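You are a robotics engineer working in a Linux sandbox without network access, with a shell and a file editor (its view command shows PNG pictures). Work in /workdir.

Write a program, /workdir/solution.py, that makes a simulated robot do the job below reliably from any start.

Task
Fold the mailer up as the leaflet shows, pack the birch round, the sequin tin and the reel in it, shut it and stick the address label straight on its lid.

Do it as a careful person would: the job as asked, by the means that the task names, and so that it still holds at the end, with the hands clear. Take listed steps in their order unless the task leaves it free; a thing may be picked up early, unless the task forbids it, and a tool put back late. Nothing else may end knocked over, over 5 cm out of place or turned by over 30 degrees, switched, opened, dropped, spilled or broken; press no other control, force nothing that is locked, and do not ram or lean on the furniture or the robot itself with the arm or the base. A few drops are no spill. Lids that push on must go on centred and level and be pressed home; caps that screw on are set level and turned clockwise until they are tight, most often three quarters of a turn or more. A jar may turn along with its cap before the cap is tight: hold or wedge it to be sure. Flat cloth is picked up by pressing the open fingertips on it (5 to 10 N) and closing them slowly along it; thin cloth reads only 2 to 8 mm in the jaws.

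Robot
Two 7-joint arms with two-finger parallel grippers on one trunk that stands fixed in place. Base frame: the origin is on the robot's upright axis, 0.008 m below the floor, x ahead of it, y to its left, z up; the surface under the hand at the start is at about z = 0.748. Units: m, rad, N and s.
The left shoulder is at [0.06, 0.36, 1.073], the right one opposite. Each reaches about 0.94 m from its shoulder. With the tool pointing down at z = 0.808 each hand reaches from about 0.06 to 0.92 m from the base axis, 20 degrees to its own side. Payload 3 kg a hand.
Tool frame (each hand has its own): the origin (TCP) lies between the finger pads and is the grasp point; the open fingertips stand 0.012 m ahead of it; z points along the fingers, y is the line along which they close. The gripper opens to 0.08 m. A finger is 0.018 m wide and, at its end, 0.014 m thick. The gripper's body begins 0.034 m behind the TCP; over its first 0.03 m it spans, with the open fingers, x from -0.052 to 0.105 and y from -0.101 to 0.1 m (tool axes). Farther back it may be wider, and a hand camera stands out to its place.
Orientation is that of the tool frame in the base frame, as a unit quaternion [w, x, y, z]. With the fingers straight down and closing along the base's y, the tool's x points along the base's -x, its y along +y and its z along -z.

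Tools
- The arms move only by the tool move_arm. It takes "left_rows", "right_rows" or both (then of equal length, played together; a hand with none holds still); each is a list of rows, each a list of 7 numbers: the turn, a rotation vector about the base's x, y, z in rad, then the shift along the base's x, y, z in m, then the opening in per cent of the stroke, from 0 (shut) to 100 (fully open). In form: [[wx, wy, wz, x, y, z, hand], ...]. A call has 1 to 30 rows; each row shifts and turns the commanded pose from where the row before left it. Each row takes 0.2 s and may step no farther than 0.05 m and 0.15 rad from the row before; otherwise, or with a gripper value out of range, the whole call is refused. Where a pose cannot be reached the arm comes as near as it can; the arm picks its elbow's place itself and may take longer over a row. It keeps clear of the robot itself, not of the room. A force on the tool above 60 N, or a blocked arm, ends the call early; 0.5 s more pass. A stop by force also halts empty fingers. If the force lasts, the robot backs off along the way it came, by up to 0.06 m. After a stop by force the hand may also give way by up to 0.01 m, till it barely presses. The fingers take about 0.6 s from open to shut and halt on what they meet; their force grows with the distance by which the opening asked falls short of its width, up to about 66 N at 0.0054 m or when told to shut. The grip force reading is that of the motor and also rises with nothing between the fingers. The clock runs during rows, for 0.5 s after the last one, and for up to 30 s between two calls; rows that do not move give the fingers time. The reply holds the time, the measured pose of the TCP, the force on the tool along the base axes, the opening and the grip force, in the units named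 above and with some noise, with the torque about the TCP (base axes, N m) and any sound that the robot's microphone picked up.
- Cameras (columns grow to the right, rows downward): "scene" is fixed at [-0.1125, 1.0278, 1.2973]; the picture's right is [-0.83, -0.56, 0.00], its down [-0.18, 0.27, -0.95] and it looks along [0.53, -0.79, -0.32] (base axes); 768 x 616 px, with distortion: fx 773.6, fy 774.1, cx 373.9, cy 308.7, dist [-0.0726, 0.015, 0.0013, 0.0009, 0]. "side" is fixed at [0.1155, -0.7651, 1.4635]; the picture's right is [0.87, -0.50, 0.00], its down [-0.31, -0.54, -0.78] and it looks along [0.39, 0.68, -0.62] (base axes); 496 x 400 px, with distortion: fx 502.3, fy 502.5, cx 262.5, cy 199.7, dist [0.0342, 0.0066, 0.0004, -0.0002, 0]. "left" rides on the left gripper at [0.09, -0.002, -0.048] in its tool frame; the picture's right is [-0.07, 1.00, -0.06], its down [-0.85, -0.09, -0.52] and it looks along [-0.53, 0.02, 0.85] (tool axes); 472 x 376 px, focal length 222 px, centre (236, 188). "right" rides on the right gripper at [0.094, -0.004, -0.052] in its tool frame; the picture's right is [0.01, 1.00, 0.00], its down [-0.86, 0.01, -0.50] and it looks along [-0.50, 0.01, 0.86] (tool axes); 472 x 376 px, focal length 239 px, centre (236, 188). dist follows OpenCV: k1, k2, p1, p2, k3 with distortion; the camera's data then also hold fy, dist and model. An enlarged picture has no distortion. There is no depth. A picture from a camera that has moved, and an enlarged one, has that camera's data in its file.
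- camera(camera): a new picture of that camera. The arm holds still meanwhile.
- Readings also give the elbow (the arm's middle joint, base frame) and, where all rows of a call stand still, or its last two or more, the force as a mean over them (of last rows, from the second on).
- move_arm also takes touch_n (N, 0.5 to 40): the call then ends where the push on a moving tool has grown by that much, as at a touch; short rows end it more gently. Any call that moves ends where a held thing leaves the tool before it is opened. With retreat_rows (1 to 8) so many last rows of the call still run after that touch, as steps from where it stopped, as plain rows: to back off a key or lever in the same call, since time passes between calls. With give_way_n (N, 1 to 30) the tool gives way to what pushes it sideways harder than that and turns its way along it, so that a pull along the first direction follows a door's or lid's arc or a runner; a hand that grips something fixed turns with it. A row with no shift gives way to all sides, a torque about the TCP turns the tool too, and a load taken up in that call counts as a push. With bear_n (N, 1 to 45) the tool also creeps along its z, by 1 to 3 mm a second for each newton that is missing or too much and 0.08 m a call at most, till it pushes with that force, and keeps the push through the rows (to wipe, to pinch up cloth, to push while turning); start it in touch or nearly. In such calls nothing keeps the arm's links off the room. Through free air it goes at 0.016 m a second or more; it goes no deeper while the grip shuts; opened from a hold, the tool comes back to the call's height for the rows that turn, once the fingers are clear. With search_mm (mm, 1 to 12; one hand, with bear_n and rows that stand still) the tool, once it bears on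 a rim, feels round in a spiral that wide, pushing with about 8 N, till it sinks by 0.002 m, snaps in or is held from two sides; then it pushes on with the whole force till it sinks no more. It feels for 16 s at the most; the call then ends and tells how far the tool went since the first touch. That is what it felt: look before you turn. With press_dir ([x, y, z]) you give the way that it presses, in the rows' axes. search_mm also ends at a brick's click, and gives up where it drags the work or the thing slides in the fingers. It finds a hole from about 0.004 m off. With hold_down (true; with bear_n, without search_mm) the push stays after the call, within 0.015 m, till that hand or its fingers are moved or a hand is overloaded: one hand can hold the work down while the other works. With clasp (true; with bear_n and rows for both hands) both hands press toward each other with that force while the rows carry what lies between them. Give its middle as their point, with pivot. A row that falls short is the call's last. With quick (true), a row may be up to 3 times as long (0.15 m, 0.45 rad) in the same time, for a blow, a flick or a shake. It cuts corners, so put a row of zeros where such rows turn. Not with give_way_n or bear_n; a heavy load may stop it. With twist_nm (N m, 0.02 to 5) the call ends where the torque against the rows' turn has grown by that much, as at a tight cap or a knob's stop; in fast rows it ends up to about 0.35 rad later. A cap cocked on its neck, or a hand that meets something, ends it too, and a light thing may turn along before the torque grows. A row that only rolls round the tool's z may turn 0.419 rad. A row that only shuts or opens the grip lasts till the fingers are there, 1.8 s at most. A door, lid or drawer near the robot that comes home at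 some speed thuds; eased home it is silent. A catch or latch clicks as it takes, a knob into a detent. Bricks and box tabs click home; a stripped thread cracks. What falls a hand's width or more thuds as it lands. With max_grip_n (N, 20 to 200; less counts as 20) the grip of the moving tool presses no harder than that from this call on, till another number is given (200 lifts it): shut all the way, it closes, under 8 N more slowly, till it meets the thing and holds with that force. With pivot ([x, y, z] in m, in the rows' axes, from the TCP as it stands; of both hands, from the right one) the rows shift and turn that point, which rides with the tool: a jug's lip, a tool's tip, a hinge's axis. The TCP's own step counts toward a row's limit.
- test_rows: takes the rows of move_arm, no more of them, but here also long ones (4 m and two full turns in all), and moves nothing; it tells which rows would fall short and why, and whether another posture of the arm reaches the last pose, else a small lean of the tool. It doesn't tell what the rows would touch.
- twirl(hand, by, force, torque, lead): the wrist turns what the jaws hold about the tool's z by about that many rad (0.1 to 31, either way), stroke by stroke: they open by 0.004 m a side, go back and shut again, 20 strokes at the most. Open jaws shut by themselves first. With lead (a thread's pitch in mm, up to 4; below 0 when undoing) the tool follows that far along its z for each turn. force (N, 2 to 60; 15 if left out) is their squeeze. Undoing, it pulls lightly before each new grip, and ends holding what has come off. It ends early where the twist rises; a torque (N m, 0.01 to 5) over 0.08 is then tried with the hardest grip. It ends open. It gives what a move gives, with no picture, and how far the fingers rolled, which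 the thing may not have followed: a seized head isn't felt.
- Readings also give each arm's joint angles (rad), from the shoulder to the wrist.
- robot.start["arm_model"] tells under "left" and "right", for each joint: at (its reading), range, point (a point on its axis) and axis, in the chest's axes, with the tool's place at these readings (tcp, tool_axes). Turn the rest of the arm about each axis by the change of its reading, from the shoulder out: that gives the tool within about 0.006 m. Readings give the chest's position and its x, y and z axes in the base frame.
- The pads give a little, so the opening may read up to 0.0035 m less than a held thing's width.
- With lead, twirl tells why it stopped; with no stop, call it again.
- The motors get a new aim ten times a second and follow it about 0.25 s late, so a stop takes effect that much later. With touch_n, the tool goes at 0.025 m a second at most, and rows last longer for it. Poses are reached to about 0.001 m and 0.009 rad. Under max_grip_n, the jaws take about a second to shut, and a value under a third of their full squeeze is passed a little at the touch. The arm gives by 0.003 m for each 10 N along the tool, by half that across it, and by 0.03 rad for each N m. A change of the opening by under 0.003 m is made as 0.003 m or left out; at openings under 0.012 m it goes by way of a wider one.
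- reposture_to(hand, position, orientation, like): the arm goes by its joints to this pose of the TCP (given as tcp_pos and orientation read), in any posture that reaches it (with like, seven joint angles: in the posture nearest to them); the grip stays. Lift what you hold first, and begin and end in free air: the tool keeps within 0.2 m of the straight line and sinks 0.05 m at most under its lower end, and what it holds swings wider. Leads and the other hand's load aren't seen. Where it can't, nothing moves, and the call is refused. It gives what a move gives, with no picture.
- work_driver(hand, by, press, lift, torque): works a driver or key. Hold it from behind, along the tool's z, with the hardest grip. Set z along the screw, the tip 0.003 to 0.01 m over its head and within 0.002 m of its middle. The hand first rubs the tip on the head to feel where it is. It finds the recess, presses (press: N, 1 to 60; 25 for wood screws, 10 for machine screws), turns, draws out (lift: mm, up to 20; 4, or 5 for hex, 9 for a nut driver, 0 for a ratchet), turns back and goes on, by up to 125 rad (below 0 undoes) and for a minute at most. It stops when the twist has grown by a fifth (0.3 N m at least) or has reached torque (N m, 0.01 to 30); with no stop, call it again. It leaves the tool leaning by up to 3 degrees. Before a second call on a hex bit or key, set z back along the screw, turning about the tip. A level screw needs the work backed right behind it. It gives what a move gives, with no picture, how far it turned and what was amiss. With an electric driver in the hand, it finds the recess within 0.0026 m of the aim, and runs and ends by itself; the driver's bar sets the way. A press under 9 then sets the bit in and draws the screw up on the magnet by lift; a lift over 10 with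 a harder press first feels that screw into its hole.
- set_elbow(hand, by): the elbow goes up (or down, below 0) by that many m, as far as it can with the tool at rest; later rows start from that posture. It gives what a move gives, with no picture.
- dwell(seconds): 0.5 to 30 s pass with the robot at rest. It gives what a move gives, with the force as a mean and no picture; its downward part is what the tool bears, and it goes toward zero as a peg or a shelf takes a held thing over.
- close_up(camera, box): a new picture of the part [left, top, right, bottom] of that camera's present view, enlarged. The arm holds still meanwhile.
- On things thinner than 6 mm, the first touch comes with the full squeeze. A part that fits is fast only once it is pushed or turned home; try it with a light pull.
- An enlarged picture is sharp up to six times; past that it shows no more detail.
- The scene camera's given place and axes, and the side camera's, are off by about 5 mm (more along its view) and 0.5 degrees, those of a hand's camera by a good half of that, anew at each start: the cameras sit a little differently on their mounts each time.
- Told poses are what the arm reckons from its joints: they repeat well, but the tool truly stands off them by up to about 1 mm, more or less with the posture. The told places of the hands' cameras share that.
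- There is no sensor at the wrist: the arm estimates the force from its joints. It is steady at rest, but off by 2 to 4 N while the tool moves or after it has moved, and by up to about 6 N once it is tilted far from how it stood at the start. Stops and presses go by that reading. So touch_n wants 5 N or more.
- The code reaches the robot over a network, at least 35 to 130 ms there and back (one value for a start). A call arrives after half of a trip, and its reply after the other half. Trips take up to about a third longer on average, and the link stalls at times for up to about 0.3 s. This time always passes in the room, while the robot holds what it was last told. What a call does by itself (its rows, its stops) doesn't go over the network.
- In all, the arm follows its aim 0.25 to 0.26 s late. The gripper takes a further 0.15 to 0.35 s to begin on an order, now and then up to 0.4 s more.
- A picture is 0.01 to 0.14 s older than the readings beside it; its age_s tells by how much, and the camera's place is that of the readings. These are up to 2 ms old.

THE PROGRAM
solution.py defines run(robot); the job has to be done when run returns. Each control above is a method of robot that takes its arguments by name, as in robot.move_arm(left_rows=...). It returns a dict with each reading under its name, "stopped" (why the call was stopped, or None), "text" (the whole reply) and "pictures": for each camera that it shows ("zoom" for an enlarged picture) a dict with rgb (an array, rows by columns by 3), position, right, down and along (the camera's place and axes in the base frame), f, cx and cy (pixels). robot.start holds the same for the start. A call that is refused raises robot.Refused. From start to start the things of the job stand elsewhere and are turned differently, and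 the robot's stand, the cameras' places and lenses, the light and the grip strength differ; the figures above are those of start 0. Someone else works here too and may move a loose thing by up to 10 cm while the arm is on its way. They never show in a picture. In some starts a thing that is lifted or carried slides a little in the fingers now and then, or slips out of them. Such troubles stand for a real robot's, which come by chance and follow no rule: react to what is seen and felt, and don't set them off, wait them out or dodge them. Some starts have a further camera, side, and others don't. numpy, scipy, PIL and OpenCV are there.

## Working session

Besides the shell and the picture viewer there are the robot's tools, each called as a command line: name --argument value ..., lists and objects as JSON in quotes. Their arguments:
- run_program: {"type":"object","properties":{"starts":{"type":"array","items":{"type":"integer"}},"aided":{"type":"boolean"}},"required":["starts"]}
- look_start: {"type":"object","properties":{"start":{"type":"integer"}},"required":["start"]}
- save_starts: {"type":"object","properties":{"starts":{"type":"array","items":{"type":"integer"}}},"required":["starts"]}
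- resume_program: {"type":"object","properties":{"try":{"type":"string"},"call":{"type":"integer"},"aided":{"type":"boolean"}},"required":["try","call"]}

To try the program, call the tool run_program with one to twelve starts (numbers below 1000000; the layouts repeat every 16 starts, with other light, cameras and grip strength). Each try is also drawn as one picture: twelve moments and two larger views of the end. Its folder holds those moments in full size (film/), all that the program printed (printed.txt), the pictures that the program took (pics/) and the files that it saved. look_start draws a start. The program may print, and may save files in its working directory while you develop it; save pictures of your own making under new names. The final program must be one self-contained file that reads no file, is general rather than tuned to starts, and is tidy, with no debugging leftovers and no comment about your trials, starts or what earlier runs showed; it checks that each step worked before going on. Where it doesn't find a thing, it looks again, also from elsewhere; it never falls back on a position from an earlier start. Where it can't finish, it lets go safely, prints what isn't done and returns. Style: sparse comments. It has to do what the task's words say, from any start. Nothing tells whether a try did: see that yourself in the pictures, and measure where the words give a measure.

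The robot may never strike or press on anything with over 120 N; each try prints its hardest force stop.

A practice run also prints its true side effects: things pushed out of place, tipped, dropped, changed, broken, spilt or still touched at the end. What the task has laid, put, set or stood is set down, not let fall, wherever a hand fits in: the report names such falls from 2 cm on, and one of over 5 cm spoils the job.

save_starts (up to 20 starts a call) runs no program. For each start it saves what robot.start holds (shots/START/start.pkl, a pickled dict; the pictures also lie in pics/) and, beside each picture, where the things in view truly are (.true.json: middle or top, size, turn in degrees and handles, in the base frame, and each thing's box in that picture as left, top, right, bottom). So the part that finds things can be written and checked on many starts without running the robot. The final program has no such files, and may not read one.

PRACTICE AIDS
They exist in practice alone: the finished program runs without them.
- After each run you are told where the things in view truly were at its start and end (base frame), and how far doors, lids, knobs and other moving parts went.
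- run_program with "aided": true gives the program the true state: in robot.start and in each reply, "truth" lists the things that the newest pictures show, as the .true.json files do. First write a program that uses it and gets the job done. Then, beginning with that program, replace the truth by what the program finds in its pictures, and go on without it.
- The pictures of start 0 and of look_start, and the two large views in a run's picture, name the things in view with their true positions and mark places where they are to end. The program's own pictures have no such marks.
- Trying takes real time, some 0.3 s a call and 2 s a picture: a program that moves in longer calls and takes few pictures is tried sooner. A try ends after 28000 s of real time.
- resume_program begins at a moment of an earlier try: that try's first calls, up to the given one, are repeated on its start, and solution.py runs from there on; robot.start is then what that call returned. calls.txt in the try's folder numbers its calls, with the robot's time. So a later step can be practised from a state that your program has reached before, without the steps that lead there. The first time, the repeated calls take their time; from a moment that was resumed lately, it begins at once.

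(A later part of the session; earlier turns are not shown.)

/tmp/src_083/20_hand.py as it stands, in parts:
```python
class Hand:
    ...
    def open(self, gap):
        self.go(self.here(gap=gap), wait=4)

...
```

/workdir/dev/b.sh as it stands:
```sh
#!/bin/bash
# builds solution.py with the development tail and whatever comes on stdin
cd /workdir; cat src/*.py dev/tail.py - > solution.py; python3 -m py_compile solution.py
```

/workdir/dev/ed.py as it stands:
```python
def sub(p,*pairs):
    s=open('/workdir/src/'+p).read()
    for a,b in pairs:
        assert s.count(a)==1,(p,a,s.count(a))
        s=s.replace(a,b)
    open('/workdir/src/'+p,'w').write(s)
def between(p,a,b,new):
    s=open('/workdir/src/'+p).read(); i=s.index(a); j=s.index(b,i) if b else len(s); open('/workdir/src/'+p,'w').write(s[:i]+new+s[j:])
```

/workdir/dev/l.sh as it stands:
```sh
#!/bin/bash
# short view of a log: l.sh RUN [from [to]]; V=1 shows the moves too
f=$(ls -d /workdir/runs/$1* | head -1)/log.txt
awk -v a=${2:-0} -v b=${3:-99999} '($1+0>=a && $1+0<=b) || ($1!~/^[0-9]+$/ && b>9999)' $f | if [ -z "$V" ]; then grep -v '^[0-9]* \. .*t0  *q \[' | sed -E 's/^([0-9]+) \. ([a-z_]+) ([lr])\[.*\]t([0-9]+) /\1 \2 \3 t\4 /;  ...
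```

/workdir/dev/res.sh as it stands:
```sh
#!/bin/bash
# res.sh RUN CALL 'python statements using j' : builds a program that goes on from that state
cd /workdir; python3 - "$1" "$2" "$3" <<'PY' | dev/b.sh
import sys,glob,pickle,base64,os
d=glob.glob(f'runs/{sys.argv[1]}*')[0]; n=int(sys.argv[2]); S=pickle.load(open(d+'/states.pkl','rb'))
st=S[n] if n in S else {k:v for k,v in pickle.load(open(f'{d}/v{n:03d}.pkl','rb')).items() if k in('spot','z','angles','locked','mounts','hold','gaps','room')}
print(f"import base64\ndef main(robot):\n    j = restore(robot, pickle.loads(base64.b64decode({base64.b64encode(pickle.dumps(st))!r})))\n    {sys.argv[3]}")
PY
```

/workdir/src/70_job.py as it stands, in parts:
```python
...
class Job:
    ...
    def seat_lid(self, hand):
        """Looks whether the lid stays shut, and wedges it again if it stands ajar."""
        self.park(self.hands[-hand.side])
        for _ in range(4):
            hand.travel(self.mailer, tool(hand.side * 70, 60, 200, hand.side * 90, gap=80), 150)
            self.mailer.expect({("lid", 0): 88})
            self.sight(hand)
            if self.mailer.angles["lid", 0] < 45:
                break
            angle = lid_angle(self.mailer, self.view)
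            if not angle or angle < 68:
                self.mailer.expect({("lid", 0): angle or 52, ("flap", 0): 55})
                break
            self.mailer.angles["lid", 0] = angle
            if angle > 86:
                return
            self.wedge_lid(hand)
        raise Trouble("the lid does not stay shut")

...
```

```bash
cd /workdir && V=1 dev/l.sh 089_start132 14 90| grep -v "travel\|approach" | cut -c1-150 | head -24
```

```text
14 . first_side r[87. 162.3 30.7] F[1 0 2] w30.0 M[451 -20 -90]t0
15 . first_side r[86.9 162. 26.2] F[0 0 4] w12.9 M[450 -20 -90]t0
16 . close r[87. 162.1 26.3] F[2 1 4] w3.0 M[450 -20 -90]t0
17 . first_side r[87.6 84.3 100.6] F[3 7 2] w3.0 M[446 -20 -90]t0 BW=88 L=-80
19 . first_side r[86.6 63.4 110.2] F[3 5 2] w3.0 M[448 -20 -90]t0 BW=92 L=-52
20 . bear r[86. 64.7 110. ] F[9 4 29] w3.0 M[448 -20 -90]t0
21 . loosen l[-62. -62.3 39.1] F[0 0 0] w30.0 M[448 -20 -90]t0
22 . rise l[-62.1 -62.5 129.1] F[0 1 0] w30.0 M[448 -20 -90]t0
23 . rise l[-62.3 -62.7 239.1] F[-1 1 0] w30.0 M[448 -20 -90]t0
26 fit 0.83 err [-1.4 0.3 0.1] RWT:0/5
28 . sweep l[-250.9 -12.3 24.5] F[0 2 1] w0.0 M[448 -19 -90]t0
29 . sweep l[-105.3 -12.6 100.4] F[-2 0 1] w0.0 M[446 -20 -89]t0 L=-55 LBE=88 LOW=51 LWT=10 LIW=83
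31 . sweep l[-217.9 -12.3 94.9] F[2 1 -1] w0.0 M[446 -20 -89]t0 LOW=25 LWT=1 LIW=47
32 . roll l[-234.2 -11.9 98.3] F[0 1 0] w32.1 M[446 -20 -89]t0
33 . roll l[-98.8 -11.8 77.1] F[-3 1 4] w31.8 M[446 -20 -89]t0 LFE=90 LLW=140 LOW=90 LWT=5 LIW=64
34 . squeeze l[-90. -12.2 35.3] F[6 0 4] w20.1 M[445 -18 -90]t0 LWT=25 LIW=135
35 . squeeze l[-94.1 -12. 34.6] F[1 1 2] w11.7 M[445 -18 -90]t0 LWT=46 LIW=128
36 . lock l[-101.5 -12.2 32.5] F[8 3 -2] w19.8 M[444 -13 -91]t0 L=-58 RLW=88
37 . lock l[-101.8 -11.9 27.8] F[7 -5 34] w18.3 M[444 -13 -91]t0 LWT=70 LIW=106
38 . lock l[-101.8 -11.8 27.8] F[8 -5 39] w18.3 M[444 -13 -91]t0
39 . lock l[-101.6 -11.8 27.7] F[8 -6 45] w18.3 M[444 -13 -91]t0
40 . lock l[-101.6 -11.8 27.7] F[7 -7 51] w18.0 M[444 -13 -91]t0
41 . lock l[-98.8 -12.8 33.2] F[1 0 0] w18.3 M[444 -13 -91]t0 LWT=62
42 . squeeze l[-97.3 -13.7 32.9] F[-8 -3 1] w9.0 M[443 -16 -90]t0 LIW=119
```

```bash
cd /workdir && V=1 dev/l.sh 089_start132 43 50| grep -v "travel\|approach" | cut -c1-150; dev/res.sh 086_start138 375 'j.shut()'
```

```text
43 . lock l[-101.8 -12.3 33.3] F[5 1 -1] w18.9 M[443 -16 -90]t0 LWT=58
44 . lock l[-101.7 -12.1 27.5] F[6 -6 33] w18.6 M[443 -16 -90]t0 LWT=70 LIW=110
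45 . lock l[-101.7 -12. 27.4] F[6 -7 36] w18.6 M[443 -16 -90]t0
46 . lock l[-101.7 -11.8 25.5] F[6 -6 35] w18.0 M[443 -16 -91]t0 LWT=91 LIW=90 heard: click, click
47 . lock l[-98.1 -12.6 34.4] F[-1 1 1] w18.0 M[443 -16 -90]t0
48 . lock l[-93.9 -12.4 25.7] F[-3 -1 5] w15.6 M[442 -16 -90]t0 L=-61
49 . loosen l[-93.4 -12.2 27.4] F[1 2 1] w19.5 M[442 -16 -90]t0
50 . rise l[-93.4 -12.3 124.6] F[1 1 0] w19.5 M[442 -16 -90]t0 LLW=93
```

resume_program --try "086_start138" --call 375 --aided true

```text
start 138: the program ran to its end; ended at 966 s after 25 calls; force stops 0; side effects: none; picture: runs/090_start138/film.png
truly, at the start (base frame, m): mailer middle [0.479, -0.068, 0.743], turned -87.0 degrees; birch round middle [0.449, 0.339, 0.758], turned 166.0 degrees; mailer inside top [0.483, -0.068, 0.745], turned -87.0 degrees; sequin tin middle [0.525, 0.308, 0.758], turned 34.0 degrees; reel middle [0.572, 0.235, 0.759], turned 80.0 degrees; address label middle [0.481, -0.391, 0.817], turned -106.0 degrees; mailer right back ear middle [0.58, -0.185, 0.743], turned to 0.0 degrees (shut 90.0, open 0.0); goods board middle [0.512, 0.303, 0.746], turned -132.0 degrees; mailer right outer wall middle [0.486, -0.201, 0.743], turned to 0.0 degrees (shut 90.0, open 0.0); mailer right lid wing middle [0.676, -0.169, 0.743], turned to 0.0 degrees (shut 90.0, open 0.0); mailer back wall middle [0.575, -0.062, 0.743], turned to -0.0 degrees (shut 90.0, open 0.0); mailer right wall top middle [0.489, -0.238, 0.743], turned to 0.0 degrees (shut 90.0, open 0.0); mailer right inner wall middle [0.491, -0.276, 0.743], turned to 0.0 degrees (shut 90.0, open 0.0); mailer lid middle [0.669, -0.057, 0.743], turned to 0.0 degrees (shut 90.0, open 0.0); label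 feeder middle [0.506, -0.399, 0.779], turned -106.0 degrees; mailer right front ear middle [0.391, -0.196, 0.743], turned to -0.0 degrees (shut 90.0, open 0.0)
truly, at the end (base frame, m): mailer middle [0.452, -0.009, 0.743], turned -95.0 degrees; birch round middle [0.436, 0.036, 0.752], turned 166.0 degrees; mailer inside top [0.456, -0.009, 0.745], turned -95.0 degrees; sequin tin middle [0.426, -0.052, 0.753], turned 33.0 degrees; reel middle [0.466, -0.014, 0.753], turned 79.0 degrees; address label middle [0.481, -0.391, 0.817], turned -106.0 degrees; mailer right wall top middle [0.444, -0.104, 0.812], turned to 87.9 degrees (shut 90.0, open 0.0); mailer lid middle [0.453, -0.009, 0.81], turned to 91.1 degrees (shut 90.0, open 0.0); mailer right lid wing middle [0.446, -0.096, 0.784], turned to 89.7 degrees (shut 90.0, open 0.0); mailer right back ear middle [0.477, -0.107, 0.776], turned to 89.6 degrees (shut 90.0, open 0.0); mailer right inner wall middle [0.444, -0.1, 0.778], turned to 91.5 degrees (shut 90.0, open 0.0); mailer right outer wall middle [0.444, -0.107, 0.778], turned to 89.6 degrees (shut 90.0, open 0.0); mailer back wall middle [0.513, -0.014, 0.778], turned to 91.1 degrees (shut 90.0, open 0.0); mailer right front ear middle [0.41, -0.101, 0.777], turned to 89.5 degrees (shut 90.0, open 0.0); mailer tuck flap middle [0.394, -0.004, 0.777], turned to 88.5 degrees (shut 90.0, open 0.0); mailer front wall middle [0.391, -0.003, 0.777], turned to 89.2 degrees (shut 90.0, open 0.0)
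truly, parts that move: mailer right back ear turns from 90 (shut) to 0 (open) degrees: 0 at the start, 0 to 143.9 on the way, 89.6 at the end; mailer right outer wall turns from 90 (shut) to 0 (open) degrees: 0 at the start, 0 to 90.4 on the way, 89.6 at the end; mailer right lid wing turns from 90 (shut) to 0 (open) degrees: 0 at the start, 0 to 156.6 on the way, 89.7 at the end; mailer back wall turns from 90 (shut) to 0 (open) degrees: -0 at the start, -0 to 92.2 on the way, 91.1 at the end; mailer right wall top turns from 90 (shut) to 0 (open) degrees: 0 at the start, 0 to 88.1 on the way, 87.9 at the end; mailer right inner wall turns from 90 (shut) to 0 (open) degrees: 0 at the start, 0 to 130.6 on the way, 91.5 at the end; mailer lid turns from 90 (shut) to 0 (open) degrees: 0 at the start, -83.3 to 91.4 on the way, 91.1 at the end; mailer right front ear turns from 90 (shut) to 0 (open) degrees: -0 at the start, -58.5 to 146.2 on the way, 89.5 at the end
```

```bash
cd /workdir && V=1 dev/l.sh 090_start138 9 90| grep -v "travel\|approach" | cut -c1-150 | head -24;  dev/res.sh 086_start133 425 'j.shut()'
```

```text
10 fit 0.67 err [-0.9 -0.5 0.3] 
12 . shut r[9.1 134.7 149.3] F[0 -1 2] w80.0 M[452 -9 -95]t1 L=-55 TF=79
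13 . shut r[9.2 -32.8 148.7] F[1 -1 3] w80.0 M[452 -9 -95]t0 L=40 TF=63
14 . squeeze r[9.5 -21.9 116.7] F[0 -3 2] w46.0 M[452 -9 -95]t0 L=53 TF=110
15 . squeeze r[9. -32.3 94.1] F[-4 -4 2] w48.5 M[452 -9 -95]t0 L=66 TF=105
16 . squeeze r[9.4 -31.1 93.9] F[-2 -1 0] w56.5 M[452 -9 -95]t0
17 . shut r[9. -55.9 80.5] F[-1 -1 2] w80.0 M[452 -9 -95]t0 L=82 TF=96
18 . wedge r[8.8 -56. 68.6] F[0 -2 3] w80.0 M[452 -9 -95]t0 L=91 TF=88 RFE=90
19 . wedge r[8.9 -58.4 68.3] F[0 3 6] w80.0 M[452 -9 -95]t0
20 . rise r[9.2 -60.7 146.8] F[-1 -1 0] w80.0 M[452 -9 -95]t0
21 . rise l[-101. -1. 148.5] F[1 1 0] w71.7 M[452 -9 -95]t0
23 . rise r[9.4 -61.4 149.9] F[-1 -1 0] w80.0 M[452 -9 -95]t0
25 fit 0.72 err [0.7 0.9 -0.2] RLW:93/90
25 fit 0.81 err [0.6 0.9 -0.1] L:84/91 TF:58/88 RLW:93/90
25 lid 92.0 91.1
25 end cpu 15
```

resume_program --try "086_start133" --call 425 --aided true

```text
start 133: the program ran to its end; ended at 1050 s after 29 calls; force stops 0; side effects: none; picture: runs/091_start133/film.png
truly, at the start (base frame, m): mailer middle [0.522, 0.213, 0.751], turned -161.0 degrees; birch round middle [0.486, 0.455, 0.766], turned 70.0 degrees; mailer inside top [0.523, 0.209, 0.752], turned -161.0 degrees; sequin tin middle [0.566, 0.461, 0.766], turned 172.0 degrees; reel middle [0.631, 0.481, 0.766], turned 67.0 degrees; address label middle [0.646, -0.224, 0.824], turned -59.0 degrees; mailer right back ear middle [0.436, 0.084, 0.751], turned to 0.0 degrees (shut 90.0, open 0.0); mailer right lid wing middle [0.476, -0.004, 0.751], turned to 0.0 degrees (shut 90.0, open 0.0); mailer back wall middle [0.553, 0.121, 0.751], turned to -0.0 degrees (shut 90.0, open 0.0); mailer lid middle [0.583, 0.032, 0.751], turned to 0.0 degrees (shut 90.0, open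 0.0); goods board middle [0.561, 0.479, 0.753], turned -79.0 degrees; mailer right outer wall middle [0.396, 0.17, 0.751], turned to -0.0 degrees (shut 90.0, open 0.0); mailer right wall top middle [0.36, 0.158, 0.751], turned to -0.0 degrees (shut 90.0, open 0.0); mailer tuck flap middle [0.612, -0.054, 0.751], turned to -0.0 degrees (shut 90.0, open 0.0); mailer right inner wall middle [0.325, 0.146, 0.751], turned to -0.0 degrees (shut 90.0, open 0.0); mailer left lid wing middle [0.69, 0.068, 0.751], turned to 0.0 degrees (shut 90.0, open 0.0)
truly, at the end (base frame, m): mailer middle [0.532, 0.108, 0.751], turned -84.0 degrees; birch round middle [0.506, 0.148, 0.761], turned 70.0 degrees; mailer inside top [0.536, 0.108, 0.752], turned -84.0 degrees; sequin tin middle [0.513, 0.06, 0.76], turned 174.0 degrees; reel middle [0.546, 0.106, 0.76], turned 67.0 degrees; address label middle [0.646, -0.224, 0.824], turned -59.0 degrees; mailer left wall top middle [0.523, 0.202, 0.82], turned to 88.6 degrees (shut 90.0, open 0.0); mailer lid middle [0.532, 0.108, 0.817], turned to 91.1 degrees (shut 90.0, open 0.0); mailer left lid wing middle [0.524, 0.194, 0.791], turned to 89.6 degrees (shut 90.0, open 0.0); mailer left back ear middle [0.556, 0.206, 0.783], turned to 89.6 degrees (shut 90.0, open 0.0); mailer left inner wall middle [0.523, 0.199, 0.786], turned to 90.8 degrees (shut 90.0, open 0.0); mailer left outer wall middle [0.522, 0.206, 0.785], turned to 89.6 degrees (shut 90.0, open 0.0); mailer back wall middle [0.593, 0.114, 0.785], turned to 91.1 degrees (shut 90.0, open 0.0); mailer left front ear middle [0.489, 0.199, 0.784], turned to 89.5 degrees (shut 90.0, open 0.0); mailer tuck flap middle [0.473, 0.102, 0.784], turned to 88.5 degrees (shut 90.0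, open 0.0); mailer right wall top middle [0.541, 0.013, 0.82], turned to 89.0 degrees (shut 90.0, open 0.0)
truly, parts that move: mailer right back ear turns from 90 (shut) to 0 (open) degrees: 0 at the start, 0 to 145.2 on the way, 89.6 at the end; mailer right lid wing turns from 90 (shut) to 0 (open) degrees: 0 at the start, 0 to 157.2 on the way, 92.4 at the end; mailer back wall turns from 90 (shut) to 0 (open) degrees: -0 at the start, -0 to 92.2 on the way, 91.1 at the end; mailer lid turns from 90 (shut) to 0 (open) degrees: 0 at the start, -84.6 to 91.2 on the way, 91.1 at the end; mailer right outer wall turns from 90 (shut) to 0 (open) degrees: -0 at the start, -0.2 to 90.4 on the way, 89.6 at the end; mailer right wall top turns from 90 (shut) to 0 (open) degrees: -0 at the start, -0 to 90.3 on the way, 89 at the end; mailer tuck flap turns from 90 (shut) to 0 (open) degrees: -0 at the start, -0 to 112.7 on the way, 88.5 at the end; mailer right inner wall turns from 90 (shut) to 0 (open) degrees: -0 at the start, -0 to 129.5 on the way, 90.4 at the end
```

```bash
cd /workdir && V=1 dev/l.sh 091_start133 9 90| grep -v "travel\|approach" | cut -c1-150 | head -24
```

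```text
10 . take r[101.5 -1.8 76.1] F[-1 1 2] w72.2 M[532 108 -85]t0
11 . bear r[100.4 -0.4 70.8] F[1 -4 38] w72.2 M[534 108 -85]t0
12 . rise l[-348.2 -109. 251.1] F[-2 1 0] w80.0 M[534 108 -85]t0
14 fit 0.89 err [-1.1 1.7 -0.1] L:-45/-50 TF:58/63
16 . shut l[-9.8 134.6 149. ] F[-3 1 0] w80.0 M[534 108 -85]t1 L=-56 TF=80
17 . shut l[-10.2 -32.9 148. ] F[-3 1 -1] w80.0 M[534 108 -85]t0 L=41 TF=64
18 . squeeze l[-9.8 -20.9 116.6] F[-3 0 2] w45.5 M[534 108 -85]t0 L=50 TF=113 stopped in row 12 (left hand): the held thing left the tool; the command
19 . squeeze l[-9.9 -20.9 117.1] F[-1 1 0] w45.6 M[534 108 -85]t0
20 . squeeze l[-9.9 -31.7 94.7] F[-4 -1 4] w48.8 M[534 108 -85]t0 L=64 TF=106
21 . squeeze l[-9.5 -31.2 94.6] F[-3 0 3] w55.9 M[534 108 -85]t0
22 . shut l[-9.9 -56.3 81.1] F[-1 0 1] w80.0 M[534 108 -85]t0 L=83 TF=96
23 . wedge l[-9.6 -56.1 69.3] F[-2 2 0] w80.0 M[534 108 -85]t0 L=91 TF=88
24 . wedge l[-9.4 -58.2 69.1] F[-3 5 5] w80.0 M[533 109 -84]t0
25 . rise l[-10.2 -61. 147.2] F[-1 0 -1] w80.0 M[533 109 -84]t0
26 . rise r[102.5 -3.5 143.9] F[-2 -2 1] w72.2 M[532 108 -84]t0
29 fit 0.74 err [0.9 -0.4 -0.2] L:85/91
29 fit 0.93 err [0.9 -0.4 -0.2] L:85/91 TF:58/88
29 lid 91.0 91.1
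29 end cpu 14
```

```bash
cd /workdir && cat > /tmp/e.py <<'E'
exec(open('dev/ed.py').read())
sub('70_job.py',('''            self.mailer.angles["lid", 0] = angle
''','''            self.mailer.angles.update({("lid", 0): angle, ("flap", 0): 90})
'''))
E
python3 /tmp/e.py; dev/b.sh </dev/null; cp -r src /tmp/src_092
```

```text
(no output)
```

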